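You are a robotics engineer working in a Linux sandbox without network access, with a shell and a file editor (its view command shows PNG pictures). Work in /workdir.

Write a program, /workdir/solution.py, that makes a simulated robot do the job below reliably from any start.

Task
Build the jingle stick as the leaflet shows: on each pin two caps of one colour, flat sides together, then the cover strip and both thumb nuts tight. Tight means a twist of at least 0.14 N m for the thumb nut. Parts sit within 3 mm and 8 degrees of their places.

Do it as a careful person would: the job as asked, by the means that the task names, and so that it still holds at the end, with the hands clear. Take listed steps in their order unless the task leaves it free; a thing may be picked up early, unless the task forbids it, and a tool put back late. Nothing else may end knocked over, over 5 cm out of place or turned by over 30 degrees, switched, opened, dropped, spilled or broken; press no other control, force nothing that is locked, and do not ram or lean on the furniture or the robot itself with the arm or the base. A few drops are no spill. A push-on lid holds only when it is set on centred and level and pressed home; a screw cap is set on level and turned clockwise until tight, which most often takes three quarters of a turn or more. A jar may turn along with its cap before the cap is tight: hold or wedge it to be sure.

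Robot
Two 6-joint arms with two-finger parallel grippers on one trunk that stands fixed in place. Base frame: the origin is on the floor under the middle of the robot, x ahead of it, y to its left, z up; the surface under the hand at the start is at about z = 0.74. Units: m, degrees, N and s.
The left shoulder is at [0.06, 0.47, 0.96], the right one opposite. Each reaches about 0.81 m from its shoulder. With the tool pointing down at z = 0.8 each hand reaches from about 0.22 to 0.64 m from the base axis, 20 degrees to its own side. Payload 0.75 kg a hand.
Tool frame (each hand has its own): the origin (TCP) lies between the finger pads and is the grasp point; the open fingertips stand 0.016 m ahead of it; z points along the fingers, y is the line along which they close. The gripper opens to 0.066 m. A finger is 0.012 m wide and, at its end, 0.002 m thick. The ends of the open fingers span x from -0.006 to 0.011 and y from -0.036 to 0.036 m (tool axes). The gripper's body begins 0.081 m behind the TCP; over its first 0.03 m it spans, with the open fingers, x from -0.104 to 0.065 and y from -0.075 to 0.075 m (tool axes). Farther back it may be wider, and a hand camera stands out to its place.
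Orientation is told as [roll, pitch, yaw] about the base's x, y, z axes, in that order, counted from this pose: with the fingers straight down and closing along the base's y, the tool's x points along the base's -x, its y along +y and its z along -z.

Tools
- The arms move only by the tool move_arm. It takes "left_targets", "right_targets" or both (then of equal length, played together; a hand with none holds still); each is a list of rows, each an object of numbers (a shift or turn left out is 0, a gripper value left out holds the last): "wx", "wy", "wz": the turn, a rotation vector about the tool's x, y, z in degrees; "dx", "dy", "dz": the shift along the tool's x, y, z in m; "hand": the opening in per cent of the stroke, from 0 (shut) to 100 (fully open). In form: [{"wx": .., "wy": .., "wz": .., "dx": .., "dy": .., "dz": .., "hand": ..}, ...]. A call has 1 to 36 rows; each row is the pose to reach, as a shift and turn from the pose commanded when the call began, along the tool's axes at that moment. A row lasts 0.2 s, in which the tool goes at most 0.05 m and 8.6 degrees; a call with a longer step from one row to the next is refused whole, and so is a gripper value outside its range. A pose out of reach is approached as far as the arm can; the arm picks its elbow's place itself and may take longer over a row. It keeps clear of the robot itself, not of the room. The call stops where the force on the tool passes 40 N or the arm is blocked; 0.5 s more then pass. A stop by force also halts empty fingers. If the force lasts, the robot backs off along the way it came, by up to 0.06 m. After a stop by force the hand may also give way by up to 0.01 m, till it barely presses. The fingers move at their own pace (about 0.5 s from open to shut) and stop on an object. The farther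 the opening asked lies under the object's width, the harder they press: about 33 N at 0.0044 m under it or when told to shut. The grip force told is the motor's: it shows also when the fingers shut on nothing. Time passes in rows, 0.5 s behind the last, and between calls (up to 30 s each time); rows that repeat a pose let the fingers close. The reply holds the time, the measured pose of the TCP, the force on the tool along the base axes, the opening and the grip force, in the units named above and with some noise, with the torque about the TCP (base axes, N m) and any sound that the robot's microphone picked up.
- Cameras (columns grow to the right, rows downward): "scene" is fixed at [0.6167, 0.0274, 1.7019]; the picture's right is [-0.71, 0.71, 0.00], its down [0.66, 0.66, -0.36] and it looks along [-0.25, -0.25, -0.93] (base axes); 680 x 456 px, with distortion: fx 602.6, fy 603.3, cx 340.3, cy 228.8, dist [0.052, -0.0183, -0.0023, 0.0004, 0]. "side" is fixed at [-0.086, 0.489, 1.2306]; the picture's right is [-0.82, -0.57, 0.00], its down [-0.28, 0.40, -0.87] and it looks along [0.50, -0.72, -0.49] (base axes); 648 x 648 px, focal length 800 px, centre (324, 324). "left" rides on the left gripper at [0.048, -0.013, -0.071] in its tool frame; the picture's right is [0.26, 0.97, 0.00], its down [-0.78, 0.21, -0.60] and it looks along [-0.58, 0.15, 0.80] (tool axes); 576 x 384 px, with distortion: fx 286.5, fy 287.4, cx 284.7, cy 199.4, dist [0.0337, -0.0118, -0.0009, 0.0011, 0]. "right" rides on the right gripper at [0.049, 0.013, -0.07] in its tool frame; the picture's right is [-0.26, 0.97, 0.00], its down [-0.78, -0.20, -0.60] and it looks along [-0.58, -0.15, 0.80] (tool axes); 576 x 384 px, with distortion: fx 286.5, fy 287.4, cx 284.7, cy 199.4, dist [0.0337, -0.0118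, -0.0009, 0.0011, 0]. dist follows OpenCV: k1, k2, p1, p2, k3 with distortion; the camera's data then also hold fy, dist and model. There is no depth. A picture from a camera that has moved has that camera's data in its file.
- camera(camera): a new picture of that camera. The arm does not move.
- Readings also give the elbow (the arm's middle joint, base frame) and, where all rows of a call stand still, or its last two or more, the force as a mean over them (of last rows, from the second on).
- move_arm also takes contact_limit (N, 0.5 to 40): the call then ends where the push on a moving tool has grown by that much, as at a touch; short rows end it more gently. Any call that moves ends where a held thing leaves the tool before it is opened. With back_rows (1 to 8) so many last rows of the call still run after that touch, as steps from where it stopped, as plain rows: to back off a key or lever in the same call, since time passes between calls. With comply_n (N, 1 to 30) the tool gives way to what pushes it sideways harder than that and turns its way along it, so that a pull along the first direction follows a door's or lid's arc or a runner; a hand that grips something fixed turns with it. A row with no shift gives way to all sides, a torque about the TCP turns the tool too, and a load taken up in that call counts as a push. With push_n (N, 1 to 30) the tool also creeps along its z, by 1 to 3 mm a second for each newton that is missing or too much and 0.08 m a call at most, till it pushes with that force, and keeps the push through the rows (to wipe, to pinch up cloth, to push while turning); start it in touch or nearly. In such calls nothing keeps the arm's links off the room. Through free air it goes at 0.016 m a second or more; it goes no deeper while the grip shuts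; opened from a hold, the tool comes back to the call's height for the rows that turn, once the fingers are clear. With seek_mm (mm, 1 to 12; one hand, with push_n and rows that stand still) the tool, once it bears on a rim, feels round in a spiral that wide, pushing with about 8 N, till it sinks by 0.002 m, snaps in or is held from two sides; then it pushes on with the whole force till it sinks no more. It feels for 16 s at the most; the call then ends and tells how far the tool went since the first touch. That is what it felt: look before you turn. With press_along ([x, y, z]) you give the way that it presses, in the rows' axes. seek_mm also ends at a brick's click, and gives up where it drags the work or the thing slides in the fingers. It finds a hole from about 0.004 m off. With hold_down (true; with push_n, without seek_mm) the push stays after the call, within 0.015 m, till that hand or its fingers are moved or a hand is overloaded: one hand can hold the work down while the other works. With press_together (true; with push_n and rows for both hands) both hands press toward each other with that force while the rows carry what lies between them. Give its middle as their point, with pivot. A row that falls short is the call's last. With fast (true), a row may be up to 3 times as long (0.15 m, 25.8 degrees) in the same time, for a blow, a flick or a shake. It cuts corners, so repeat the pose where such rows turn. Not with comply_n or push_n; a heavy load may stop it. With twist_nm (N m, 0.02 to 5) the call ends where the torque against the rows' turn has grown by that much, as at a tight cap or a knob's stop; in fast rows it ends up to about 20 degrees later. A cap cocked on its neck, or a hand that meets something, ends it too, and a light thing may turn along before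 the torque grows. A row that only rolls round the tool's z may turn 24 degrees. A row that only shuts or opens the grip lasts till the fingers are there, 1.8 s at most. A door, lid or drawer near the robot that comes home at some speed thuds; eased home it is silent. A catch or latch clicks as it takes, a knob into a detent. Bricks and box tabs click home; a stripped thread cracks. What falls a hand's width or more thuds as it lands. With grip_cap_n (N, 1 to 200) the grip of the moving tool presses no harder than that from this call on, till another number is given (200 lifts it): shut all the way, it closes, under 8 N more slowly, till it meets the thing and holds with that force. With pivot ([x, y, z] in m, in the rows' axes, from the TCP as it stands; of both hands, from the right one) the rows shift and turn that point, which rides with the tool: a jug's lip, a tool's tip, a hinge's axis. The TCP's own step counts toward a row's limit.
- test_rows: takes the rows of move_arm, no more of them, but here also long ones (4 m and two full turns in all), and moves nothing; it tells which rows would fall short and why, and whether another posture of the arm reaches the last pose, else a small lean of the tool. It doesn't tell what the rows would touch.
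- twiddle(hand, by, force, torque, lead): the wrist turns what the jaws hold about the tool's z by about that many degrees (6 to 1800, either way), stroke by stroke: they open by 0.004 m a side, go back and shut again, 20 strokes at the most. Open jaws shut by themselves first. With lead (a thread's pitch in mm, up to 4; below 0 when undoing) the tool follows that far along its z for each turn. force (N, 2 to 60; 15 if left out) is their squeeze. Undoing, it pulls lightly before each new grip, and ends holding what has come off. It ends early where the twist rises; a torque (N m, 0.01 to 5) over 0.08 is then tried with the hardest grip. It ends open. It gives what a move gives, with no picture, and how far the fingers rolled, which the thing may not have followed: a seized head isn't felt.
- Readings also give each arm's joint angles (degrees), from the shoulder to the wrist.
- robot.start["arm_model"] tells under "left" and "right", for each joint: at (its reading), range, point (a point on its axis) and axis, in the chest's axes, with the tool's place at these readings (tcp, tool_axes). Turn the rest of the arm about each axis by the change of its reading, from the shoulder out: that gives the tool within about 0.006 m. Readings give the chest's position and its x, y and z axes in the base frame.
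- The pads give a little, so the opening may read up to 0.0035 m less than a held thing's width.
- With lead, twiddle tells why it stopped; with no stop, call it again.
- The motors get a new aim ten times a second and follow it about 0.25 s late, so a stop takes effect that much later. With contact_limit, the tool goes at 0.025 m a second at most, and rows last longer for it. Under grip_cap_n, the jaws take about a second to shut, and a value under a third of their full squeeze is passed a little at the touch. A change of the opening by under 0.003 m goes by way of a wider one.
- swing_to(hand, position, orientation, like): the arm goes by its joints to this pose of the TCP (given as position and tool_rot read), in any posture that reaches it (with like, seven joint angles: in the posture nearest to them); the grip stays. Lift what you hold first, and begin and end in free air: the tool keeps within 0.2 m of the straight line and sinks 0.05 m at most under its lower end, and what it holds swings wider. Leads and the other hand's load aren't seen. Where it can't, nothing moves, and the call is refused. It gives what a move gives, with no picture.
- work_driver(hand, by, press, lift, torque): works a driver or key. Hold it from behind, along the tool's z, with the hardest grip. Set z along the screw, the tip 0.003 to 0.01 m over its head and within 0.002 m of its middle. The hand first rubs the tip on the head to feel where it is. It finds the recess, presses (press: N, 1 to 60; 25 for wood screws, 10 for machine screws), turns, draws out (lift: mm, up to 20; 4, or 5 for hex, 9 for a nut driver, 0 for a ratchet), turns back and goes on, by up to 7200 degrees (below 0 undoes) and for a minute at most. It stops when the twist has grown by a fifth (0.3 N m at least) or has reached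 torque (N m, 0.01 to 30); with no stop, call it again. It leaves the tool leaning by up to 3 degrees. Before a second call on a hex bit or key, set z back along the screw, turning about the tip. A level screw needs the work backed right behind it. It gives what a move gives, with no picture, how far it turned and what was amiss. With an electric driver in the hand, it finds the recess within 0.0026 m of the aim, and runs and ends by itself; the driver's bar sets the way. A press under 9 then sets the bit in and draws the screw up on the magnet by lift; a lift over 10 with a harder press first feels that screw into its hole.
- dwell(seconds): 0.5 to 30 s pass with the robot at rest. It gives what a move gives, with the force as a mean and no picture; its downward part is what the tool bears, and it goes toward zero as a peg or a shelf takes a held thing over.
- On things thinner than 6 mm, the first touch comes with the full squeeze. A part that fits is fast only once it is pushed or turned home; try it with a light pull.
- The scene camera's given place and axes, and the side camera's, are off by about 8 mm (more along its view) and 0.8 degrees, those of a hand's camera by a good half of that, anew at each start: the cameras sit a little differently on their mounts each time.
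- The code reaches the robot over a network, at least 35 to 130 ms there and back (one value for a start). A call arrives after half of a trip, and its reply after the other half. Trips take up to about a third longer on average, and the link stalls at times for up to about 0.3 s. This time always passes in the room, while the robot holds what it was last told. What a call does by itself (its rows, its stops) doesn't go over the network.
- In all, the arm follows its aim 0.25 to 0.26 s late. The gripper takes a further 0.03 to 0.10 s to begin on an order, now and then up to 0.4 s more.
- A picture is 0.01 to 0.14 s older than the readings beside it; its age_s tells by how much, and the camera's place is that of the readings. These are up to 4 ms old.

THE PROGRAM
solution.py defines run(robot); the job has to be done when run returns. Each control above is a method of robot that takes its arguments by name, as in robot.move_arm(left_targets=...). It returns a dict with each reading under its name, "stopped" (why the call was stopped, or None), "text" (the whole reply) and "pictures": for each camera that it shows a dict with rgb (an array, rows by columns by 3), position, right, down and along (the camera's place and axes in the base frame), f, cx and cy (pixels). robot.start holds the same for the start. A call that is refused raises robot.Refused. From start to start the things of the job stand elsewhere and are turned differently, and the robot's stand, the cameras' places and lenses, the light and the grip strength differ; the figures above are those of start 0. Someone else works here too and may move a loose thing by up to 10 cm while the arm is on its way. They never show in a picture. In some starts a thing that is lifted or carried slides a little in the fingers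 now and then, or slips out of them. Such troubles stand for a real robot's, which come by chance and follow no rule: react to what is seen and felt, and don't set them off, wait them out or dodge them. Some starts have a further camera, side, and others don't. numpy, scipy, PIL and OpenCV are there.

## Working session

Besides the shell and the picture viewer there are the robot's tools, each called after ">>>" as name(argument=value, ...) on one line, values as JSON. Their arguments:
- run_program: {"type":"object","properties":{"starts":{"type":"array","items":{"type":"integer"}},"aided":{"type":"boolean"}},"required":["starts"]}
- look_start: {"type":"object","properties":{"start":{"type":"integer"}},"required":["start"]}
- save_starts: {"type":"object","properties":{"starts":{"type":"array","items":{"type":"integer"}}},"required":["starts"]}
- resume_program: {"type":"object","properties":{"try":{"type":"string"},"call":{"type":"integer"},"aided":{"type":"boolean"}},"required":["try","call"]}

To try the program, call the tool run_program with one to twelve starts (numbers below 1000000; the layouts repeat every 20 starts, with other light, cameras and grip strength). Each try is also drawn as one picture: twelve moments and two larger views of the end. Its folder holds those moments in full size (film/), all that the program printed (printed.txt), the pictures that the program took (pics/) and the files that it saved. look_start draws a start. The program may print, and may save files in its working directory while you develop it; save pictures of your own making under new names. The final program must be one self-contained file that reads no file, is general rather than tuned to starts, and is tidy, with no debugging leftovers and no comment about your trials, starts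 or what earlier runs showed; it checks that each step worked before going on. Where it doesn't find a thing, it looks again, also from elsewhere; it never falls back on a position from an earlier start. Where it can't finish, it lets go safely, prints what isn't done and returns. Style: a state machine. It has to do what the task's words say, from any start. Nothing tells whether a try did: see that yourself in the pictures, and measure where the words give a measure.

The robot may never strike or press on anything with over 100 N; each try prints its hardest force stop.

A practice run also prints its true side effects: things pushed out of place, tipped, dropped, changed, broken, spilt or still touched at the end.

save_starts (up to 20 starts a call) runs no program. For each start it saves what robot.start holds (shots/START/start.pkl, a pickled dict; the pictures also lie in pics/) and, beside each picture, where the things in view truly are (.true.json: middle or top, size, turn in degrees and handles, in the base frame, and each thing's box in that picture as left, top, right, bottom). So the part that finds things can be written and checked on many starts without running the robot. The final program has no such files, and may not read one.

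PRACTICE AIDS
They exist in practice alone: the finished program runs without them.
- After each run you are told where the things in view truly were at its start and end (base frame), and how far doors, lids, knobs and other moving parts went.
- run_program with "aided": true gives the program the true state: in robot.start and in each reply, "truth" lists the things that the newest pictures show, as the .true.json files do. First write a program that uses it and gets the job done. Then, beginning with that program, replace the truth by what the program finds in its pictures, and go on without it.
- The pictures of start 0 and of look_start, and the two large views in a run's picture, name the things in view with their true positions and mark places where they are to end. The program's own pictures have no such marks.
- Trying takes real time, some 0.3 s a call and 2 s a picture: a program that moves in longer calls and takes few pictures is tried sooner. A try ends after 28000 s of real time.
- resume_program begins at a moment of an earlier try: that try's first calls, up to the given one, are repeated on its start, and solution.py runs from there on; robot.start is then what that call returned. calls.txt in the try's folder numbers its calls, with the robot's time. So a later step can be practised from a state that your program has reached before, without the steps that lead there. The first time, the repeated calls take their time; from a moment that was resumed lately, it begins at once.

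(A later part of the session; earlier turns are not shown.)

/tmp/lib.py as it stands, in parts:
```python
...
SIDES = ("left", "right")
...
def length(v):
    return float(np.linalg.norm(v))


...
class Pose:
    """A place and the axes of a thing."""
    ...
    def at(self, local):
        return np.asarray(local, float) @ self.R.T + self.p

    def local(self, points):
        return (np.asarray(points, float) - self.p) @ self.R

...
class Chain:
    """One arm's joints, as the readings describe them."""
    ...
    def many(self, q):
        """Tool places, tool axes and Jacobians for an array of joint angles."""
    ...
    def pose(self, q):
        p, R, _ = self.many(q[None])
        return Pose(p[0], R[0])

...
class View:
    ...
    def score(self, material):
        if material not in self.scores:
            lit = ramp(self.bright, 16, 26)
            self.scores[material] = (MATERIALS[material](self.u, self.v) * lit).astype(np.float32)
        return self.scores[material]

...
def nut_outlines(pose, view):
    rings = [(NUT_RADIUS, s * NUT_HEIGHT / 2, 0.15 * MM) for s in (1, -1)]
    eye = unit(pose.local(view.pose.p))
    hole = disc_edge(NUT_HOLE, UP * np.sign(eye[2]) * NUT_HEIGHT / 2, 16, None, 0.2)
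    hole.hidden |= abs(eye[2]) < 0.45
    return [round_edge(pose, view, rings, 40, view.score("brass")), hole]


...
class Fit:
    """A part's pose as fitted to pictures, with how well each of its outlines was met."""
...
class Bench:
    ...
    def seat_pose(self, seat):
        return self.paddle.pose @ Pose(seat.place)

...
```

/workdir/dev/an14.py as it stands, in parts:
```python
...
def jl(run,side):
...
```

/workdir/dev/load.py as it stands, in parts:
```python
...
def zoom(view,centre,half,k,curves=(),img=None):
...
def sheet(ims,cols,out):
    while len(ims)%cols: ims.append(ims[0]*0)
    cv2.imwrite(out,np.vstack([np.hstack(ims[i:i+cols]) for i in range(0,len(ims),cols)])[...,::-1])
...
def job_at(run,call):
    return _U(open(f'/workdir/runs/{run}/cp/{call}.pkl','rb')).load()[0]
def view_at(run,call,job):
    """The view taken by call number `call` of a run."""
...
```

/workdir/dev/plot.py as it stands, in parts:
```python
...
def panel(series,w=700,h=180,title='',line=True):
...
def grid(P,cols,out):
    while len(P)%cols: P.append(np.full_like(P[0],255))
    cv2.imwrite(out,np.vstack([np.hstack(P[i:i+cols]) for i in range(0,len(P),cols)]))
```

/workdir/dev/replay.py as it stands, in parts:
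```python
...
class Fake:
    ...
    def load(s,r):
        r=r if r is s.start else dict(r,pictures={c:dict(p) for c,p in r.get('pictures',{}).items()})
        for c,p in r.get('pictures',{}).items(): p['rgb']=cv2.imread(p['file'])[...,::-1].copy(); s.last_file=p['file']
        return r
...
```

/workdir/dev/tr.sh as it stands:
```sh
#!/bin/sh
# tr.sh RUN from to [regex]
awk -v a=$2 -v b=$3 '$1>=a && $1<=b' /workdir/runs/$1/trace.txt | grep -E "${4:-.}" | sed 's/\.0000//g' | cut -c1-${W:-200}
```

View /workdir/v/a.png

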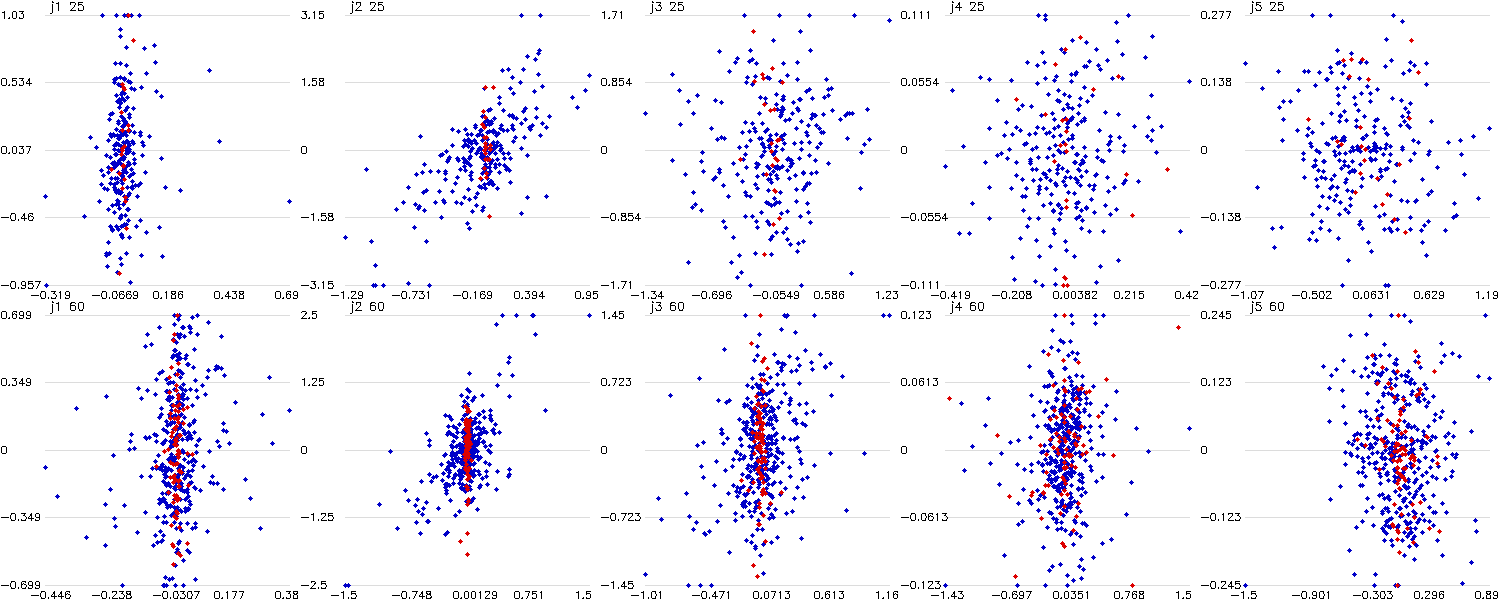

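```bash
cd /workdir && cat > dev/an17.py <<'E'
import sys; sys.path.insert(0,'/workdir/dev')
from an14 import *
import os
if not os.path.exists('dev/rec17.pkl'):
    D=[]
    for run in ['022_start1','022_start3','022_start13','020_start13']:
      for side in SIDES:
        ch=Chain(Fake('/workdir/runs/'+run).start,side); L=jl(run,side); seq=[]
        for p,e in zip(L,L[1:]):
            if not e['rows']: continue
            if e['stopped'] or e['call']>400: break
            path=e['path']
            if np.abs(path-path[0]).max()<1e-6: continue
            P,R,J=ch.many(e['q'][None])
            last=ch.pose(path[-1]).p-ch.pose(path[-2]).p
            seq.append(dict(call=e['call'],path=np.degrees(path),q0=np.degrees(p['q']),q=np.degrees(e['q']),J=J[0],Ji=np.linalg.inv(J[0]),contact=e['tau'][1]>2.5,last=length(last)))
        D.append(seq)
    pickle.dump(D,open('dev/rec17.pkl','wb'))
D=pickle.load(open('dev/rec17.pkl','rb'))
B0=np.array([0.27,0.8,0.5,0.04,0.06,0.08])
def evaluate(mode,band=B0,brk=np.array([.3,.85,.6,.3,.35,.3]),sp=0.45,sr=0.1,doubt=np.array([.08,.18,.25,.1,.15,.1]),stuck=2.0,big=1.5,out=False,gain=0.7):
    E=[]
    for seq in D:
        bias=np.zeros(6); P=np.eye(6)*.01
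        for c in seq:
            path=c['path']; q=c['q0'].copy(); edge,rest=path[-2],path[-1]
            if len(path)<4: edge=rest
            for a in path[1:]:
                u=a-bias-q; q=np.where(np.abs(u)>brk,q+u-np.sign(u)*band,q)
            way=np.sign(edge-rest)*(np.abs(edge-rest)>0.01)
            small=np.abs(path-path[0]).max()<4
            if small and not c['contact']: E.append(np.r_[c['J'][:3]@np.radians(q-c['q'])*1e3,q-c['q'],c['q'][2]])
            dq=c['q']-c['q0']
            if mode=='old':
                bias+=gain*np.clip(edge-way*band-bias-c['q'],-1.1,1.1)*np.abs(way); continue
            way=np.where(way!=0,way,np.sign(dq)*(np.abs(dq)>0.15))
            miss=np.clip(edge-way*band-bias-c['q'],-1.5,1.5)
            if mode=='slip':
                bias+=gain*miss*np.abs(way); continue
            Q=np.degrees(c['Ji']*np.r_[[sp*1e-3]*3,[np.radians(sr)]*3]); P=P+Q@Q.T
            R=np.where(way!=0,doubt*(1 if small else big),stuck*brk)**2
            K=P@np.linalg.inv(P+np.diag(R)); bias+=K@miss; P=P-K@P
    E=np.array(E); d=np.linalg.norm(E[:,:3],axis=1)
    if out: print(mode,len(E),'mean 3d %.2f'%d.mean(),'xy %.2f'%np.linalg.norm(E[:,:2],axis=1).mean(),'by j3',np.array([d[(E[:,9]>a)&(E[:,9]<=b)].mean() for a,b in[(0,50),(50,65),(65,90),(90,180)]]),'joint mae',np.abs(E[:,3:9]).mean(0))
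    return d.mean()+0.7*np.linalg.norm(E[:,:2],axis=1).mean()
if __name__=='__main__':
    for m in('old','slip','kalman'): evaluate(m,out=True)
    for g in(.3,.5): evaluate('slip',gain=g,out=True)
    from scipy.optimize import minimize
    def unpack(x):
        e=np.exp(x); return dict(band=B0*e[:6],brk=np.array([.3,.85,.6,.3,.35,.3])*e[6:12],sp=.45*e[12],sr=.1*e[13],doubt=np.array([.08,.18,.25,.1,.15,.1])*e[14:20],stuck=2*e[20],big=1.5*e[21])
    x=np.zeros(22); best=evaluate('kalman',**unpack(x))
    for step in(.5,.35,.2,.1):
        for k in range(22):
            for s in(1,-1):
                y=x.copy(); y[k]+=s*step; v=evaluate('kalman',**unpack(y))+0.003*(y@y-x@x)
                if v<best: best,x=evaluate('kalman',**unpack(y)),y; break
    evaluate('kalman',out=True,**unpack(x)); print(unpack(x))
E
time python3 dev/an17.py
```

```text
old 487 mean 3d 2.35 xy 1.54 by j3 [3.18 2.87 1.62 1.77] joint mae [0.04 0.14 0.22 0.18 0.28 0.18]
slip 487 mean 3d 2.10 xy 1.28 by j3 [2.68 2.7  1.45 1.63] joint mae [0.04 0.14 0.19 0.16 0.26 0.17]
kalman 487 mean 3d 2.10 xy 1.25 by j3 [2.7  2.63 1.73 1.49] joint mae [0.05 0.15 0.19 0.17 0.26 0.18]
slip 487 mean 3d 2.15 xy 1.29 by j3 [2.85 2.6  1.7  1.55] joint mae [0.04 0.16 0.18 0.2  0.24 0.19]
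slip 487 mean 3d 2.06 xy 1.23 by j3 [2.73 2.6  1.5  1.51] joint mae [0.04 0.14 0.18 0.16 0.25 0.18]
kalman 487 mean 3d 1.92 xy 1.12 by j3 [2.54 2.35 1.51 1.38] joint mae [0.04 0.14 0.19 0.16 0.26 0.16]
{'band': array([0.27, 0.88, 0.41, 0.07, 0.13, 0.16]), 'brk': array([0.55, 0.85, 0.38, 0.37, 0.27, 0.3 ]), 'sp': np.float64(0.45), 'sr': np.float64(0.11051709180756478), 'doubt': array([0.08, 0.13, 0.19, 0.06, 0.39, 0.13]), 'stuck': np.float64(0.993170607582819), 'big': np.float64(0.9097959895689501)}
real	0m37.049s
user	0m36.924s
sys	0m0.135s
```

```bash
cd /workdir && cat > dev/an18.py <<'E'
import sys; sys.path.insert(0,'/workdir/dev')
import pickle,numpy as np
np.set_printoptions(precision=2,suppress=True,linewidth=200)
from plot import *
D=pickle.load(open('dev/rec17.pkl','rb'))
P=[]
for lo,hi in[(0,60),(60,180)]:
  X=[];Y=[]
  for seq in D:
    for i in range(3,len(seq)):
        c,p=seq[i],seq[i-1]
        if np.abs(c['path']-c['path'][0]).max()>4 or not lo<c['q'][2]<hi or c['contact'] or len(c['path'])<4: continue
        base=np.mean([s['path'][-1]-s['q'] for s in seq[i-3:i]],0)
        err=c['path'][-1]-c['q']-base; k=[1,2,4]
        X.append(np.r_[(c['path'][-2]-c['path'][0])[k],(c['path'][-1]-c['path'][-2])[k],(p['path'][-1]-p['q']-base)[k],1]); Y.append(err[k])
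  X,Y=np.array(X),np.array(Y)
  print(lo,len(X),'  step2 step3 step5 | relax2 3 5 | prev2 3 5 | 1')
  for k in range(3):
    w=np.linalg.lstsq(X,Y[:,k],rcond=None)[0]; r=Y[:,k]-X@w; se=np.sqrt(np.diag(np.linalg.inv(X.T@X)))*r.std()
    print(' j',[2,3,5][k],w,'sd %.2f -> %.2f'%(Y[:,k].std(),r.std()),'se',se)
  R=Y-X@np.linalg.lstsq(X,Y,rcond=None)[0]; print(np.corrcoef(R.T))
  P+=[panel([(X[:,2],Y[:,2])],w=400,h=300,title='err5 vs step5',line=False),panel([(R[:,1],R[:,2])],w=400,h=300,title='r5 vs r3',line=False),panel([(R[:,0],R[:,2])],w=400,h=300,title='r5 vs r2',line=False)]
grid(P,3,'v/a.png')
E
python3 dev/an18.py
```

```text
0 212   step2 step3 step5 | relax2 3 5 | prev2 3 5 | 1
 j 2 [ 0.3   0.1   0.09  0.34 -0.07  0.07  0.54  0.04  0.06 -0.08] sd 0.31 -> 0.23 se [0.05 0.06 0.04 0.09 0.15 0.08 0.1  0.1  0.1  0.02]
 j 3 [ 0.14  0.17  0.03  0.14  0.53  0.14  0.14  0.44 -0.08  0.05] sd 0.36 -> 0.34 se [0.07 0.08 0.06 0.13 0.22 0.12 0.14 0.15 0.14 0.03]
 j 5 [-0.12 -0.13 -0.01 -0.02 -0.37  0.14 -0.01 -0.06  0.17  0.01] sd 0.35 -> 0.33 se [0.07 0.08 0.06 0.13 0.21 0.12 0.14 0.15 0.14 0.03]
[[ 1.   -0.42  0.19]
 [-0.42  1.   -0.72]
 [ 0.19 -0.72  1.  ]]
60 260   step2 step3 step5 | relax2 3 5 | prev2 3 5 | 1
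 j 2 [ 0.15  0.19  0.13  0.18  0.05 -0.1   0.38 -0.38  0.02 -0.04] sd 0.24 -> 0.20 se [0.03 0.05 0.03 0.07 0.08 0.1  0.09 0.09 0.09 0.01]
 j 3 [-0.    0.11 -0.07 -0.01  0.5  -0.15 -0.24  0.58  0.1   0.02] sd 0.23 -> 0.17 se [0.03 0.05 0.03 0.06 0.07 0.09 0.08 0.08 0.08 0.01]
 j 5 [ 0.05 -0.05  0.05  0.28 -0.11  0.33  0.44 -0.04  0.15  0.03] sd 0.25 -> 0.21 se [0.03 0.05 0.03 0.07 0.09 0.1  0.1  0.1  0.1  0.02]
[[ 1.   -0.23  0.01]
 [-0.23  1.   -0.46]
 [ 0.01 -0.46  1.  ]]
```

View /workdir/v/a.png

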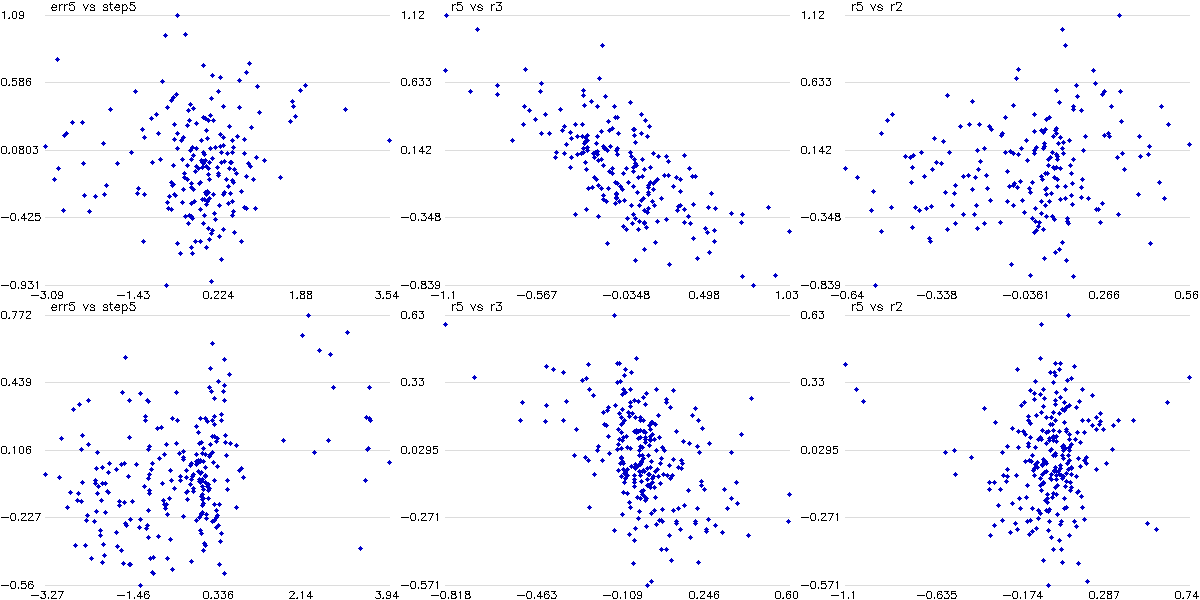

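```bash
cd /workdir && cat > dev/an19.py <<'E'
import sys; sys.path.insert(0,'/workdir/dev')
from an17 import *
g0=np.array([.5,.5,.5,.4,.3,.4]); k0=np.array([.45,.85,.45,.35,.3,.3])
def un(x):
    e=np.exp(x); return dict(gain=g0*e[:6],band=B0*e[6:12],brk=k0*e[12:])
x=np.zeros(18); best=evaluate('slip',out=True,**un(x))
for step in(.5,.3,.15):
    for k in range(18):
        for s in(1,-1):
            y=x.copy(); y[k]+=s*step; v=evaluate('slip',**un(y))
            if v+0.003*(y@y-x@x)<best: best,x=v,y; break
evaluate('slip',out=True,**un(x)); print(un(x))
ch=Chain(Fake('/workdir/runs/022_start3').start,'right')
for j3 in(25,40,50,60,70,80,90):
    P=ch.pose(np.radians([0,30,j3,0,60,0])); print(j3,0.6-length(P.at([0,0,-.2])-ch.shoulder))
E
python3 dev/an19.py; grep -h "^[0-9]* grip" runs/022_start*/trace.txt | cut -c1-60 | awk '{printf "%s %s %s %s; ", $3,$4,$5,$6}'
```

```text
slip 487 mean 3d 2.07 xy 1.24 by j3 [2.76 2.57 1.49 1.52] joint mae [0.04 0.14 0.18 0.17 0.24 0.18]
slip 487 mean 3d 1.83 xy 1.09 by j3 [2.3  2.28 1.45 1.38] joint mae [0.03 0.14 0.18 0.15 0.24 0.18]
{'gain': array([0.22, 0.61, 0.32, 0.66, 0.32, 0.4 ]), 'band': array([0.38, 0.93, 0.37, 0.09, 0.11, 0.08]), 'brk': array([0.45, 0.99, 0.39, 0.3 , 0.35, 0.3 ])}
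25 -0.0013080910159397607
40 0.0132813565372355
50 0.028606767159666924
60 0.04828029236148501
70 0.07215214529801539
80 0.10004056211561851
90 0.13173317446712096
right 88.9 0 0.3382; left -60.0 0 0.0051; right 0 0 0.0009; left -45 8 0.99; right 15.0 0 0.0018; right 0 0 0.0039; right 30.0 0 0.0045; left -45 22 2.08; right 60.0 16 1.80; right 88.9 0 0.2326; right 0 0 0.0369; left -86.6 0 0.3790; left -45 0 0.0012; right 0 22 2.00; left -30.0 0 0.0029; right 45 0 0.1505; right 30.0 0 0.0044; right 37.1 8 1.22; right 75 16 1.45; left -45 0 0.3323; left -45 8 1.11; left -91.4 0 0.2048; left 45 0 1.41; left -75 0 0.1252; left 8.71 0 0.8281; left -45 0 0.0005; right 60.0 22 2.02; left -30.0 0 0.0089; right 45 0 0.0702; right 30.0 0 0.0040; right 90 8 1.19; left -30.0 0 0.2800; left -45 8 1.11; left -92.6 0 0.2275; left -90 0 0.1985; left -19.4 8 0.5231; left -35.4 8 0.5659; right -79.0 0 1.08; right 0 0 0.1623; 
```

```bash
cd /workdir && dev/tr.sh 022_start1 280 420 | head -90
```

```text
280 grasp miss [0.13 -0.41 -0.08] [0.20 -0.10 -0.40]
281 width 0.0207 32.7
283 costs 222.5 231.1
283 in hand [3.64 0.08 14.8] slid [-0.22 0.08 -0.34] [0.32 -0.14 -0.15] [53 12 0 12 12 11 0] [58 12 0 12 12 12 0] 0.0207 32.8
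283 == place strip the cover strip
285 costs 624.8 621.6
285 in hand [3.96 0.34 14.3] slid [0.32 0.26 -0.48] [-0.79 0.18 0.13] [8 12 0 12 12 8 0] [58 12 0 12 12 12 0] 0.0207 32.7
285 measure paddle [0.2772 -0.1120 0.7489] moved [0.27 0.99 -1.06] -0.1087 lean 0.0371 [18 0 0 0 0 0 7 29 0 0 0 7 0 11] [20 0 0 0 0 0 7 29 0 0 0 10 0 11] [0.36 0.90]
287 costs 298.0 297.6
287 in hand [3.79 0.23 14.4] slid [-0.17 -0.11 0.09] [-0.45 0.05 -0.06] [45 12 0 12 12 8 0] [58 12 0 12 12 12 0] 0.0207 33.3
295 thread False [-1.80 0.76 0.23] [-2.90 -4.90 15.9]
296 costs 296.4 292.0
296 in hand [3.85 0.16 13.7] slid [0.06 -0.06 -0.65] [-0.33 -0.68 0.00] [46 12 0 12 12 9 0] [59 12 0 12 12 12 0] 0.0207 33.2
299 costs 641.4 644.3
299 in hand [4.60 0.60 12.9] slid [0.74 0.43 -0.79] [-0.20 0.18 0.24] [5 12 0 12 12 8 0] [56 12 0 12 12 12 0] 0.0207 32.9
299 measure paddle [0.2774 -0.1118 0.7489] moved [0.14 0.15 0.03] -0.0451 lean 0.0316 [14 0 0 0 0 0 7 27 0 0 0 8 0 11] [18 0 0 0 0 0 7 29 0 0 0 10 0 11] [0.37 0.90]
301 costs 318.2 303.8
301 in hand [3.76 0.21 13.7] slid [-0.8405 -0.3852 0.7932] [0.03 -0.14 -0.20] [44 12 0 12 12 8 0] [59 12 0 12 12 12 0] 0.0207 32.9
304 thread True [1.60 -0.67 -5.24] [-1 -0.60 -1.30]
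305 costs 338.7 334.6
305 in hand [3.86 0.22 13.7] slid [0.10 0.01 -0.06] [-0.15 0.04 0.02] [42 11 0 12 12 10 0] [59 12 0 12 12 12 0] 0.0207 33.3
308 costs 627.6 630.4
308 in hand [4.67 0.61 12.8] slid [0.81 0.39 -0.82] [0.16 0.18 0.20] [7 12 0 12 12 8 0] [56 12 0 12 12 12 0] 0.0207 33.1
308 measure paddle [0.2770 -0.1122 0.7490] moved [-0.39 -0.41 0.06] -0.0421 lean 0.0032 [6 0 0 0 0 0 7 26 0 0 0 4 0 4] [8 0 0 0 0 0 7 27 0 0 0 7 0 7] [0.59 1.09]
310 costs 313.4 298.8
310 in hand [4.25 0.29 13.3] slid [-0.42 -0.32 0.44] [-0.11 -0.09 -0.18] [46 12 0 12 12 7 0] [59 12 0 12 12 12 0] 0.0207 32.8
315 thread False [-0.89 1.57 0.77] [-1.90 -4.90 16.7]
316 costs 292.0 290.8
316 in hand [4.13 0.27 13.1] slid [-0.12 -0.02 -0.19] [-0.38 -0.92 -0.04] [46 12 0 12 12 7 0] [57 12 0 12 12 12 0] 0.0207 32.6
319 costs 651.6 649.5
319 in hand [3.58 0.40 13.7] slid [-0.55 0.13 0.57] [-0.47 -0.43 0.11] [6 12 0 12 12 6 0] [58 12 0 12 12 12 0] 0.0207 33
319 measure paddle [0.2774 -0.1121 0.7490] moved [0.47 0.14 -0.01] 0.0965 lean 0.0266 [18 0 0 0 0 0 7 29 0 0 2 10 0 9] [19 0 0 0 0 0 7 31 0 0 2 13 0 9] [0.37 0.85]
321 costs 297.6 307.2
321 in hand [3.82 0.29 13.3] slid [0.24 -0.10 -0.34] [-0.05 0.16 -0.08] [46 12 0 12 12 8 0] [57 12 0 12 12 12 0] 0.0207 32.9
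333 thread True [0.14 -0.67 -4.59] [-1.40 -2 -1.90]
334 costs 302.4 302.4
334 in hand [3.76 0.21 13.4] slid [-0.06 -0.08 0.10] [0.47 -0.08 -0.06] [43 12 0 12 12 9 0] [57 12 0 12 12 12 0] 0.0207 32.8
337 costs 628.5 618.8
337 in hand [3.52 0.19 13.7] slid [-0.24 -0.02 0.32] [0.25 -0.13 0.03] [10 12 0 12 12 7 0] [59 12 0 12 12 12 0] 0.0207 33
337 measure paddle [0.2777 -0.1119 0.7490] moved [0.28 0.15 0.03] -0.0884 lean 0.0028 [16 0 0 0 0 0 8 26 0 0 0 6 0 12] [20 0 0 0 0 0 8 27 0 0 0 9 0 13] [0.40 0.88]
339 costs 297.4 301.5
339 in hand [3.83 0.22 13.4] slid [0.31 0.03 -0.34] [-0.06 0.12 0.00] [47 12 0 12 12 7 0] [58 12 0 12 12 12 0] 0.0207 32.5
342 thread True [1.97 -0.75 -4.58] [0 -0.90 -0.50]
343 costs 335.9 338.0
343 in hand [3.86 0.26 13.3] slid [0.03 0.04 -0.06] [-0.22 -0.09 0.02] [44 10 0 12 12 8 0] [57 12 0 12 12 12 0] 0.0207 33
346 costs 611.8 606.8
346 in hand [3.54 0.15 13.7] slid [-0.32 -0.11 0.40] [0.27 -0.13 -0.04] [11 12 0 12 12 7 0] [58 12 0 12 12 12 0] 0.0207 33.2
346 measure paddle [0.2776 -0.1130 0.7490] moved [-0.13 -1.06 -0.01] -0.0688 lean 0.0025 [13 0 0 0 0 0 8 25 0 0 0 7 0 12] [18 0 0 0 0 0 8 28 0 0 0 9 0 12] [0.40 0.90]
348 costs 306.4 304.1
348 in hand [3.87 0.23 13.4] slid [0.33 0.07 -0.34] [-0.21 0.12 0.04] [46 12 0 12 12 7 0] [58 12 0 12 12 12 0] 0.0207 33.4
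353 thread False [-2.17 1.47 -0.09] [-2.70 -2.30 14.9]
354 costs 292.1 283.1
354 in hand [3.94 0.23 12.7] slid [0.07 0.00 -0.67] [-0.47 -0.58 -0.03] [48 12 0 12 12 8 0] [58 12 0 12 12 12 0] 0.0207 32.8
357 costs 635.1 640.7
357 in hand [3.52 0.13 13.2] slid [-0.41 -0.10 0.50] [0.19 -0.32 0.01] [7 12 0 12 12 8 0] [58 12 0 12 12 12 0] 0.0207 33
357 measure paddle [0.2777 -0.1126 0.7490] moved [0.15 0.38 -0.01] -0.0696 lean 0.0051 [18 0 0 0 0 0 3 28 0 0 0 9 0 10] [21 0 0 0 0 0 7 30 0 0 0 11 0 10] [0.41 0.88]
359 costs 304.6 314.1
359 in hand [3.74 0.11 13.0] slid [0.22 -0.02 -0.19] [0.44 0.07 -0.00] [43 12 0 12 12 9 0] [58 12 0 12 12 12 0] 0.0207 32.5
364 thread True [1.92 -1.46 -5.80] [-0.80 -1.20 -1.30]
365 costs 340.3 340.4
365 in hand [3.92 0.16 12.7] slid [0.17 0.05 -0.31] [0.25 -0.14 0.05] [41 12 0 12 12 9 0] [58 12 0 12 12 12 0] 0.0207 33.2
366 down miss [0.04 -0.37 0.31] [-1.20 -2.30 -0.80]
368 == check_seat strip the cover strip
371 measure paddle [0.2780 -0.1147 0.7512] moved [0.24 -2.06 2.22] -0.0972 lean 0.0713 [58 43 0 0 0 0 15 0 13 14 9 0 0 0] [59 43 0 0 0 0 15 0 13 14 9 0 0 0] [0.05 0.64]
371 measure strip [0.2786 -0.1130 0.7798] moved [0.67 1.72 -1.91] 0.0125 lean 0.1496 [67 6 6 12 11 9 12] [92 12 12 12 12 12 12] [0.04 0.05]
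371 SETBACK the strip is not where it was
371 == recover strip the cover strip
371 == choose strip the cover strip
371 == fetch strip the cover strip
371 == search strip the cover strip
373 found strip [0.2794 -0.1132 0.7804] [0.00 -0.00 1] -90.7 0.6218
373 == choose strip the cover strip
373 == fetch strip the cover strip
373 == choose strip the cover strip
373 == fetch strip the thumb nut at the head
373 == pick nut the thumb nut at the head
373 grip right 0 0 0.0369 None
375 measure nut [0.4895 -0.3179 0.7511] moved [0.46 0.29 -1.47] 0 lean 4.01 [42 16] [42 16] [1.62 0.26]
377 measure nut [0.4894 -0.3179 0.7515] moved [-0.09 0.01 0.42] 0 lean 4.02 [42 15] [42 16] [0.36 0.09]
379 grasp miss [-0.46 0.00 -0.09] [-0.80 -0.10 -0.20]
380 width 0.0199 33.2
382 costs 120.7 117.6
382 in hand [3.20 -0.13 14.1] slid [0.45 -0.13 -0.32] [0.53 1.39 0.00] [29 11] [33 16] 0.0199 33.2
382 == place nut the thumb nut at the head
384 costs 103.1 108.8
384 in hand [3.41 -0.09 14.1] slid [0.21 0.04 0.01] [0.31 -1.99 -0.00] [29 14] [32 16] 0.0199 32.9
384 measure paddle [0.2782 -0.1141 0.7488] moved [0.25 0.57 -2.38] -0.1310 lean 0.0184 [16 0 0 0 0 0 19 0 0 0 0 0 0 0 17] [16 0 0 0 0 0 20 0 0 0 0 0 0 0 27] [0.27 0.33]
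396 thread True [0.81 -0.95 -2.44] [-0.60 -0.40 -0.40]
397 costs 68.9 66.8
397 in hand [3.48 -0.06 14.1] slid [0.07 0.02 -0.08] [-0.19 0.19 0.00] [29 16] [32 16] 0.0199 33.2
```

```bash
cd /workdir && dev/tr.sh 022_start1 396 412 | head -30; dev/tr.sh 022_start3 376 570 '==|SETB|measure|seated|thread|found|down' | cut -c1-190 | head -90; cat dev/t5.py
```

```text
396 thread True [0.81 -0.95 -2.44] [-0.60 -0.40 -0.40]
397 costs 68.9 66.8
397 in hand [3.48 -0.06 14.1] slid [0.07 0.02 -0.08] [-0.19 0.19 0.00] [29 16] [32 16] 0.0199 33.2
398 down miss [-0.45 -0.84 1.01] [-1.60 -3.40 -0.70]
400 == check_seat nut the thumb nut at the head
403 measure paddle [0.2782 -0.1151 0.7493] moved [-0.06 -0.97 0.44] 0.2942 lean 0.0245 [10 0 0 0 0 0 0 0 0 0 0 0 0 0 5] [10 0 0 0 0 0 0 0 0 0 0 0 0 0 15] [0.27 0.25]
403 measure nut [0.2790 -0.0064 0.7970] moved [-0.24 0.69 0.95] 0 lean 9.55 [41 16] [42 16] [0.04 0.06]
403 seated [-0.69 -0.25 0.95] 9.55
403 SETBACK the thumb nut at the head does not sit right
403 == recover nut the thumb nut at the head
403 == choose nut the thumb nut at the head
403 == fetch nut the thumb nut at the head
403 == pick nut the thumb nut at the head
404 grip left -86.6 0 0.3790 None
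406 measure nut [0.2785 -0.0066 0.7949] moved [-0.52 -0.23 -2.14] 0 lean 1.86 [42 16] [42 16] [0.36 1.51]
408 measure nut [0.2782 -0.0058 0.7966] moved [-0.35 0.81 1.70] 0 lean 3.15 [40 16] [42 16] [0.08 0.30]
410 grasp miss [-0.62 0.84 -0.00] [1.90 -2.80 -0.70]
411 width 0.0199 33
376 thread True [-0.91 -1.05 -7.67] [-1.10 0.10 -2.10]
378 down miss [1.76 -0.69 3.90] [6.10 -7.80 2.70]
380 == check_seat strip the cover strip
383 measure paddle [0.3929 0.0203 0.7509] moved [2.00 -0.43 1.87] -0.0798 lean 0.0902 [68 25 0 0 0 0 11 0 9 11 9 0 0 0] [84 25 0 0 0 0 11 0 9 11 9 0 0 2] [0.05 0.38]
383 SETBACK the paddle is not where it was
383 == recover strip the cover strip
383 == choose strip the cover strip
383 == search paddle None
391 found paddle [0.3934 0.0194 0.7494] [0.00 0.00 1] -93.3 0.8319
391 == choose paddle None
391 == fetch paddle the cover strip
391 == choose paddle the cover strip
391 == fetch paddle the thumb nut at the head
391 == pick nut the thumb nut at the head
393 measure nut [0.4626 0.0904 0.7531] moved [0.12 -0.39 -0.26] 0 lean 4.14 [37 16] [42 16] [0.25 1.56]
395 measure nut [0.4624 0.0913 0.7547] moved [-0.23 0.83 1.59] 0 lean 4.74 [37 16] [42 16] [0.06 0.27]
401 == place nut the thumb nut at the head
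403 measure paddle [0.3937 0.0192 0.7491] moved [0.36 -0.14 -0.30] 0.3270 lean 0.0101 [31 0 0 0 0 0 14 0 0 0 0 0 0 0 3] [31 0 0 0 0 0 14 0 0 0 0 0 0 0 14] [0.26 0.23]
403 SETBACK the paddle is not where it was
403 == recover nut the thumb nut at the head
405 == set_down nut the thumb nut at the head
411 == search nut the thumb nut at the head
413 found nut [0.4512 0.2246 0.7546] [-0.17 0.06 0.98] -2.23 1
413 == choose nut the thumb nut at the head
413 == search paddle None
423 found paddle [0.3933 0.0188 0.7496] [-0.00 -0.00 1.00] -93.2 0.8856
423 == choose paddle None
423 == fetch paddle the thumb nut at the head
423 == pick nut the thumb nut at the head
425 measure nut [0.4522 0.2243 0.7511] moved [1.03 -0.29 -3.58] 0 lean 4.19 [42 16] [42 16] [1.71 0.32]
427 measure nut [0.4501 0.2247 0.7544] moved [-2.09 0.32 3.34] 0 lean 4.51 [42 16] [42 16] [0.36 0.06]
432 == place nut the thumb nut at the head
434 measure paddle [0.3936 0.0190 0.7491] moved [0.29 0.13 -0.50] 0.2470 lean 0.0171 [34 0 0 0 0 0 16 3 0 0 0 0 0 0 4] [34 0 0 0 0 0 16 3 4 0 0 0 0 0 16] [0.26 0.23]
434 SETBACK the paddle is not where it was
434 == recover nut the thumb nut at the head
436 == set_down nut the thumb nut at the head
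442 == search nut the thumb nut at the head
444 found nut [0.4523 0.2226 0.7534] [-0.17 0.12 0.98] -4.66 1
444 == choose nut the thumb nut at the head
444 == search paddle None
454 found paddle [0.3928 0.0187 0.7495] [-0.00 -0.00 1.00] -93.1 0.8704
454 == choose paddle None
454 == fetch paddle the thumb nut at the head
454 == pick nut the thumb nut at the head
456 measure nut [0.4528 0.2226 0.7514] moved [0.46 0.04 -1.99] 0 lean 3.49 [42 16] [42 16] [1.51 0.74]
458 measure nut [0.4515 0.2233 0.7540] moved [-1.33 0.68 2.58] 0 lean 4.10 [42 16] [42 16] [0.38 0.18]
466 == place nut the thumb nut at the head
468 measure paddle [0.3934 0.0189 0.7492] moved [0.63 0.21 -0.35] 0.0367 lean 0.0327 [41 0 0 0 0 0 19 1 16 0 0 0 0 0 10] [41 0 0 0 0 0 19 1 16 0 0 1 0 0 21] [0.24 0.21]
474 thread True [-0.78 0.03 -1.96] [1.60 -1.60 -1.50]
476 down miss [0.04 1.21 0.20] [-2.10 1.30 -0.20]
478 == check_seat nut the thumb nut at the head
481 measure paddle [0.3928 0.0201 0.7501] moved [-0.59 1.17 0.91] 0.0857 lean 0.1256 [124 33 0 0 0 0 0 2 7 0 8 9 0 10 30] [125 43 0 0 0 0 4 13 8 10 11 17 19 16 86] [0.03 0.07]
481 SETBACK the paddle is not where it was
481 == recover nut the thumb nut at the head
481 == choose nut the thumb nut at the head
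481 == search paddle None
491 found paddle [0.3927 0.0201 0.7495] [-0.00 -0.00 1.00] -93.0 0.8712
491 == choose paddle None
491 == fetch paddle the thumb nut at the head
491 == choose paddle the thumb nut at the head
491 == fetch paddle the thumb nut at the handle
491 == pick nut the thumb nut at the handle
494 measure nut [0.2919 -0.4109 0.7433] moved [-0.51 0.27 -1.08] 0 lean 2.62 [42 16] [42 16] [0.07 1.55]
496 measure nut [0.2919 -0.4098 0.7452] moved [-0.06 1.03 1.91] 0 lean 3.27 [42 16] [42 16] [0.04 0.23]
501 == place nut the thumb nut at the handle
503 measure paddle [0.3933 0.0204 0.7491] moved [0.66 0.32 -0.40] -0.2674 lean 0.0197 [24 22 0 0 0 0 0 0 0 0 11 0 0 0 1 0] [24 22 0 0 0 0 0 0 0 0 11 0 0 0 12 0] [0.24 1.57]
503 SETBACK the paddle is not where it was
503 == recover nut the thumb nut at the handle
505 == set_down nut the thumb nut at the handle
513 == search nut the thumb nut at the handle
515 found nut [0.4303 -0.1359 0.7551] [0.00 0.00 1] 2.64 1
515 == choose nut the thumb nut at the handle
515 == search paddle None
526 found paddle [0.3925 0.0209 0.7499] [0.00 0.00 1] -93.0 0.8920
526 == choose paddle None
526 == fetch paddle the thumb nut at the handle
526 == pick nut the thumb nut at the handle
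529 measure nut [0.4309 -0.1357 0.7534] moved [0.53 0.27 -1.69] 0 lean 3.82 [41 16] [42 16] [1.43 0.27]
531 measure nut [0.4308 -0.1355 0.7535] moved [-0.06 0.12 0.11] 0 lean 3.71 [42 16] [42 16] [0.22 0.07]
540 == place nut the thumb nut at the handle
542 measure paddle [0.3931 0.0206 0.7490] moved [0.54 -0.33 -0.96] -0.1921 lean 0.0332 [33 26 0 0 0 0 0 0 0 14 13 0 0 2 8 0] [33 28 0 0 0 0 0 0 0 14 13 0 1 2 21 0] [0.20 0.90]
547 thread True [0.55 -1.25 -2.08] [-4.20 -5.40 -0.90]
549 down miss [-0.51 0.74 0.17] [-2.80 -3.30 1.30]
551 == check_seat nut the thumb nut at the handle
554 measure paddle [0.3932 0.0196 0.7510] moved [0.13 -1.00 2.06] 0.0128 lean 0.2518 [118 5 0 0 0 0 5 7 9 7 5 9 0 3 27 42] [118 5 0 0 0 0 11 14 11 9 7 15 13 8 80 42] [0.05 0.52]
554 SETBACK the paddle is not where it was
554 == recover nut the thumb nut at the handle
554 == choose nut the thumb nut at the handle
554 == search paddle None
565 found paddle [0.3931 0.0216 0.7498] [-0.00 -0.00 1] -93.1 0.8777
"""re-measure paddle (and part) offline: t5.py RUN call [call..]"""
import sys,os; sys.path.insert(0,'/workdir/dev')
from load import *
run=sys.argv[1]; calls=list(map(int,sys.argv[2:]))
cps=sorted(int(x[:-4]) for x in os.listdir(f'/workdir/runs/{run}/cp')); job=job_at(run,max(c for c in cps if c<=calls[0])); b=job.bench
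G['note']=lambda *a:print(*a)
views=[view_at(run,c,job) for c in calls]
if job.held:
    for v in views: v.hide(job.part.hull(v.tool@job.held,0.002))
else: b.put(job.part,Pose(b.seat_pose(job.seat).p,job.part.pose.R))
import time; t=time.time()
F=b.fit_long(b.paddle,b.paddle.pose,views,0.006); print(time.time()-t,F.pose.p*1e3,(F.pose.p-b.paddle.pose.p)*1e3,F.met,F.shown,F.error*1e3,F.support(),F.weakest())
fits=[F]
if not job.held:
    b.note_fit(b.paddle,F); P=b.fit_round(job.part,b.seat_pose(job.seat).p,views); fits.append(P)
    print(b.seat_pose(job.seat).local(P.pose.p)*1e3,P.pose.R[:,2],P.met,P.shown,b.believable(job.part,P))
save(overlay(views[-1],fits))
```

```bash
cd /workdir && python3 dev/t5.py 022_start3 481 && cp v/a.png v/b.png && python3 dev/t5.py 022_start3 403 && python3 -c "
import cv2,numpy as np
a=cv2.imread('v/a.png');b=cv2.imread('v/b.png');cv2.imwrite('v/a.png',np.vstack([a,b]))"
```

```text
Traceback (most recent call last):
  File "/workdir/dev/t5.py", line 10, in <module>
    else: b.put(job.part,Pose(b.seat_pose(job.seat).p,job.part.pose.R))
                              ~~~~~~~~~~~^^^^^^^^^^
  File "/tmp/lib.py", line 1217, in seat_pose
    return self.paddle.pose @ Pose(seat.place)
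                                   ^^^^^^^^^^
AttributeError: 'NoneType' object has no attribute 'place'
```

View /workdir/v/a.png

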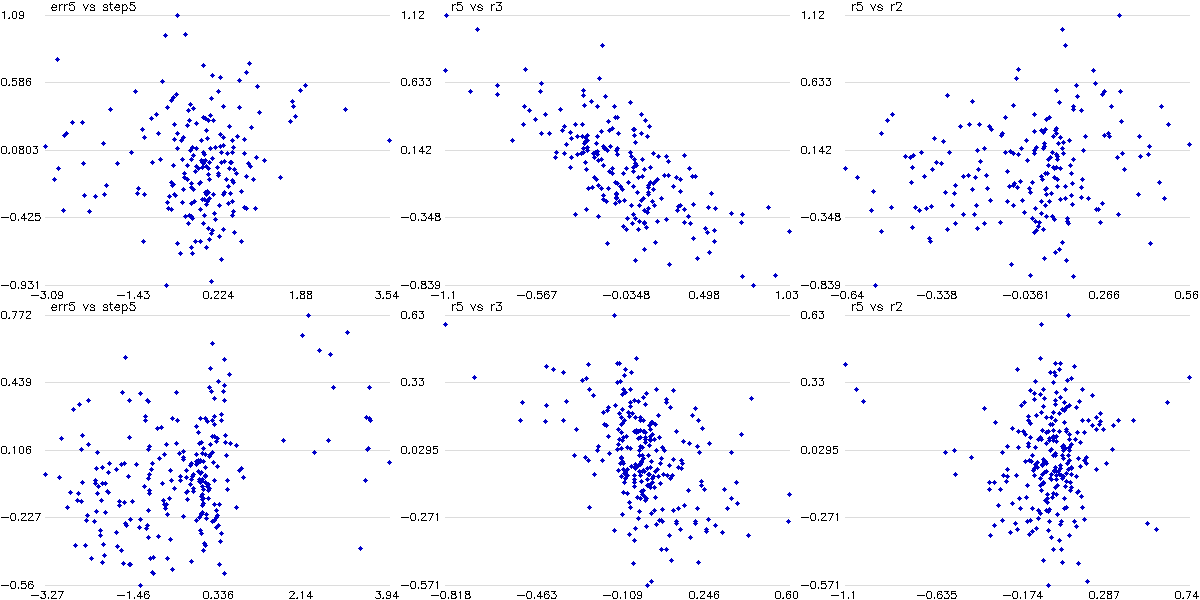

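```bash
cd /workdir && sed -i 's/if c<=calls\[0\]/if c<calls[0]/' dev/t5.py && python3 dev/t5.py 022_start3 481 && cp v/a.png v/b.png && python3 dev/t5.py 022_start3 403 && python3 -c "
import cv2,numpy as np
a=cv2.imread('v/a.png');b=cv2.imread('v/b.png');cv2.imwrite('v/a.png',np.vstack([a,b]))"
```

```text
0.5350942611694336 [392.8   19.82 749.66] [-0.63  0.88  0.46] [array([124.,  32.,   0.,   0.,   0.,   0.,   0.,   2.,   6.,   0.,   8.,   9.,   0.,  10.,  30.])] [array([125.,  43.,   0.,   0.,   0.,   0.,   4.,  13.,   8.,   9.,  11.,  17.,  19.,  16.,  86.])] [0.04 0.13 0.33 1.28 1.95 0.33] 0.6296296296296297 0.0
[ 0.4   0.48 -1.52] [-0.09  0.23  0.97] [array([39., 16.])] [array([42., 16.])] True
0.2665822505950928 [393.71  19.23 749.09] [ 0.36 -0.14 -0.3 ] [array([31.,  0.,  0.,  0.,  0.,  0., 14.,  0.,  0.,  0.,  0.,  0.,  0.,  0.,  3.])] [array([31.,  0.,  0.,  0.,  0.,  0., 14.,  0.,  0.,  0.,  0.,  0.,  0.,  0., 14.])] [0.26 0.23 0.49 1.99 2.   1.62] 0.8135593220338984 0.21428571428571427
```

View /workdir/v/a.png

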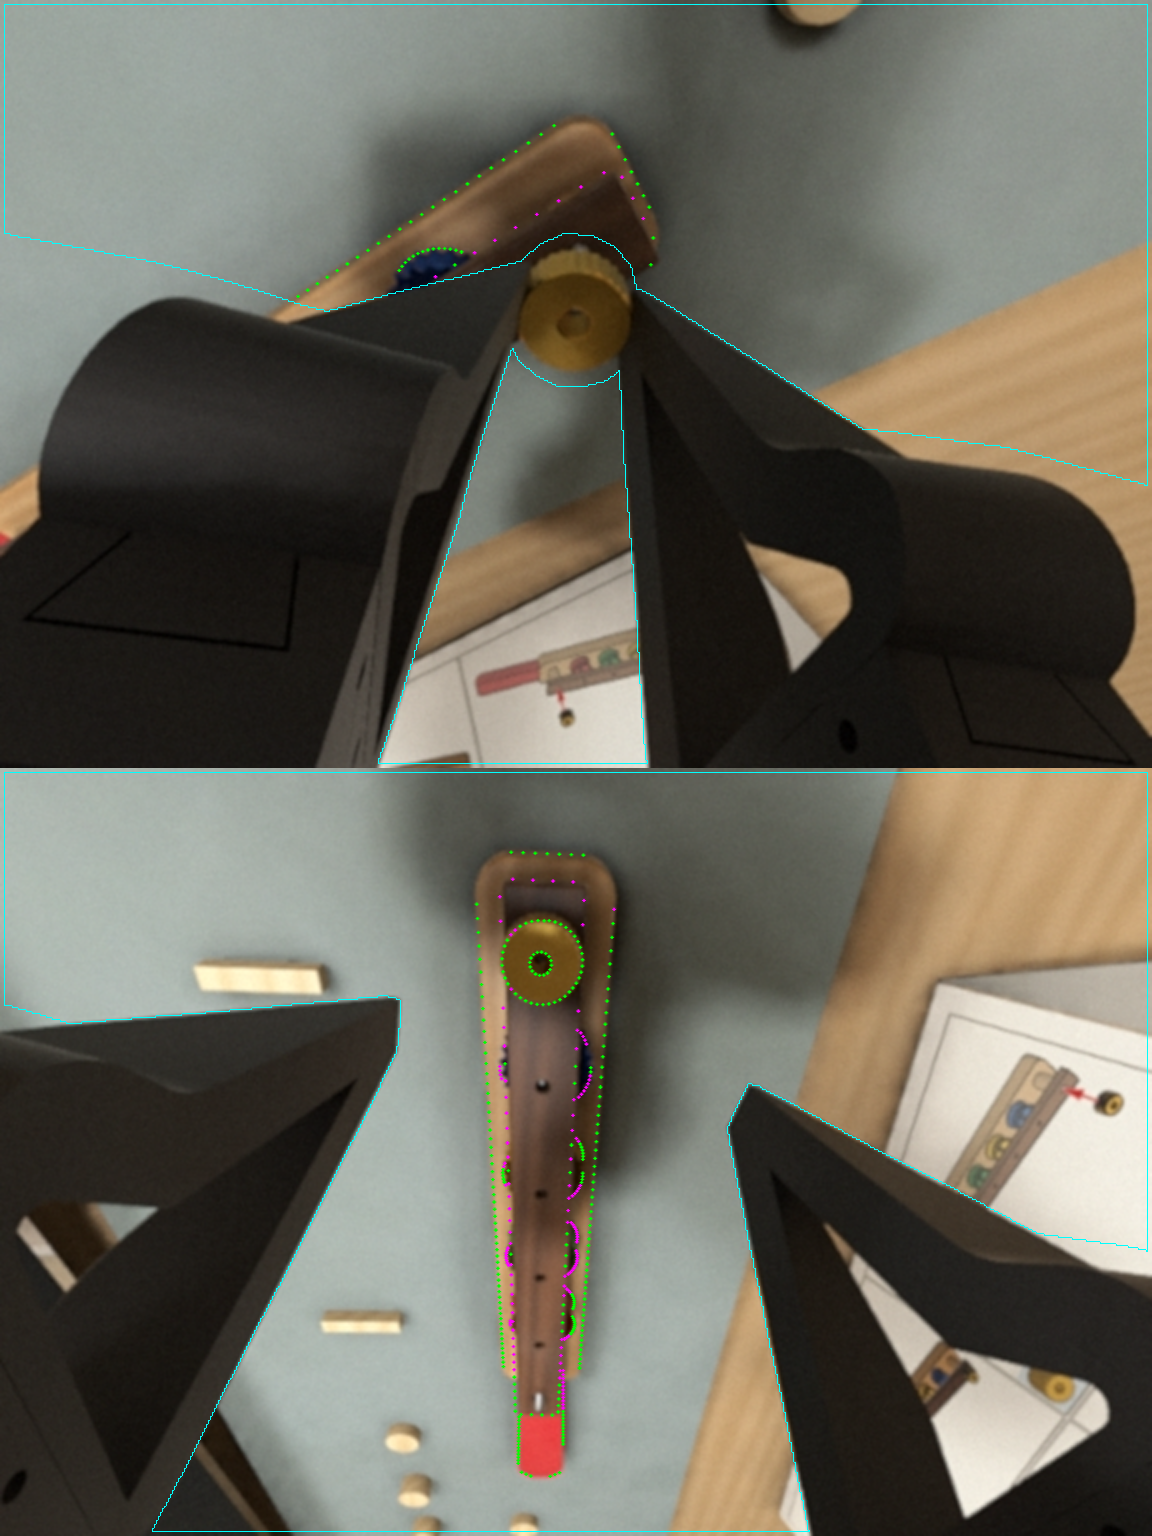

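```bash
cd /workdir && cat > dev/t6.py <<'E'
import sys,os; sys.path.insert(0,'/workdir/dev')
from load import *
ims=[]
for run,cp,calls in [('022_start3',478,(479,481)),('022_start3',551,(552,554)),('022_start1',400,(401,403))]:
    job=job_at(run,cp); b=job.bench
    views=[view_at(run,c,job) for c in calls]
    F=Fit(nut_outlines,Pose(b.seat_pose(job.seat).p),views,(.006,.006,.003,.005,.005,0),0.005)
    print(b.seat_pose(job.seat).local(F.pose.p)*1e3,F.met,F.shown)
    for v in views:
        o=nut_outlines(F.pose,v)
        ims.append(zoom(v,F.pose.p,0.018,250,[F.pose.at(k.points) for k in o]))
        ims.append(zoom(v,F.pose.p,0.018,250,img=(np.dstack([v.score('brass')]*3)*255).astype(np.uint8)))
sheet(ims,4,'v/a.png')
E
python3 dev/t6.py
```

```text
[-1.39 -0.67 -1.02] [array([37., 16.]), array([31., 16.])] [array([42., 16.]), array([42., 16.])]
[-0.92 -0.02  0.78] [array([36., 16.]), array([29., 16.])] [array([42., 16.]), array([42., 16.])]
[ 0.75 -0.81  1.41] [array([39., 16.]), array([32., 16.])] [array([42., 16.]), array([42., 16.])]
```

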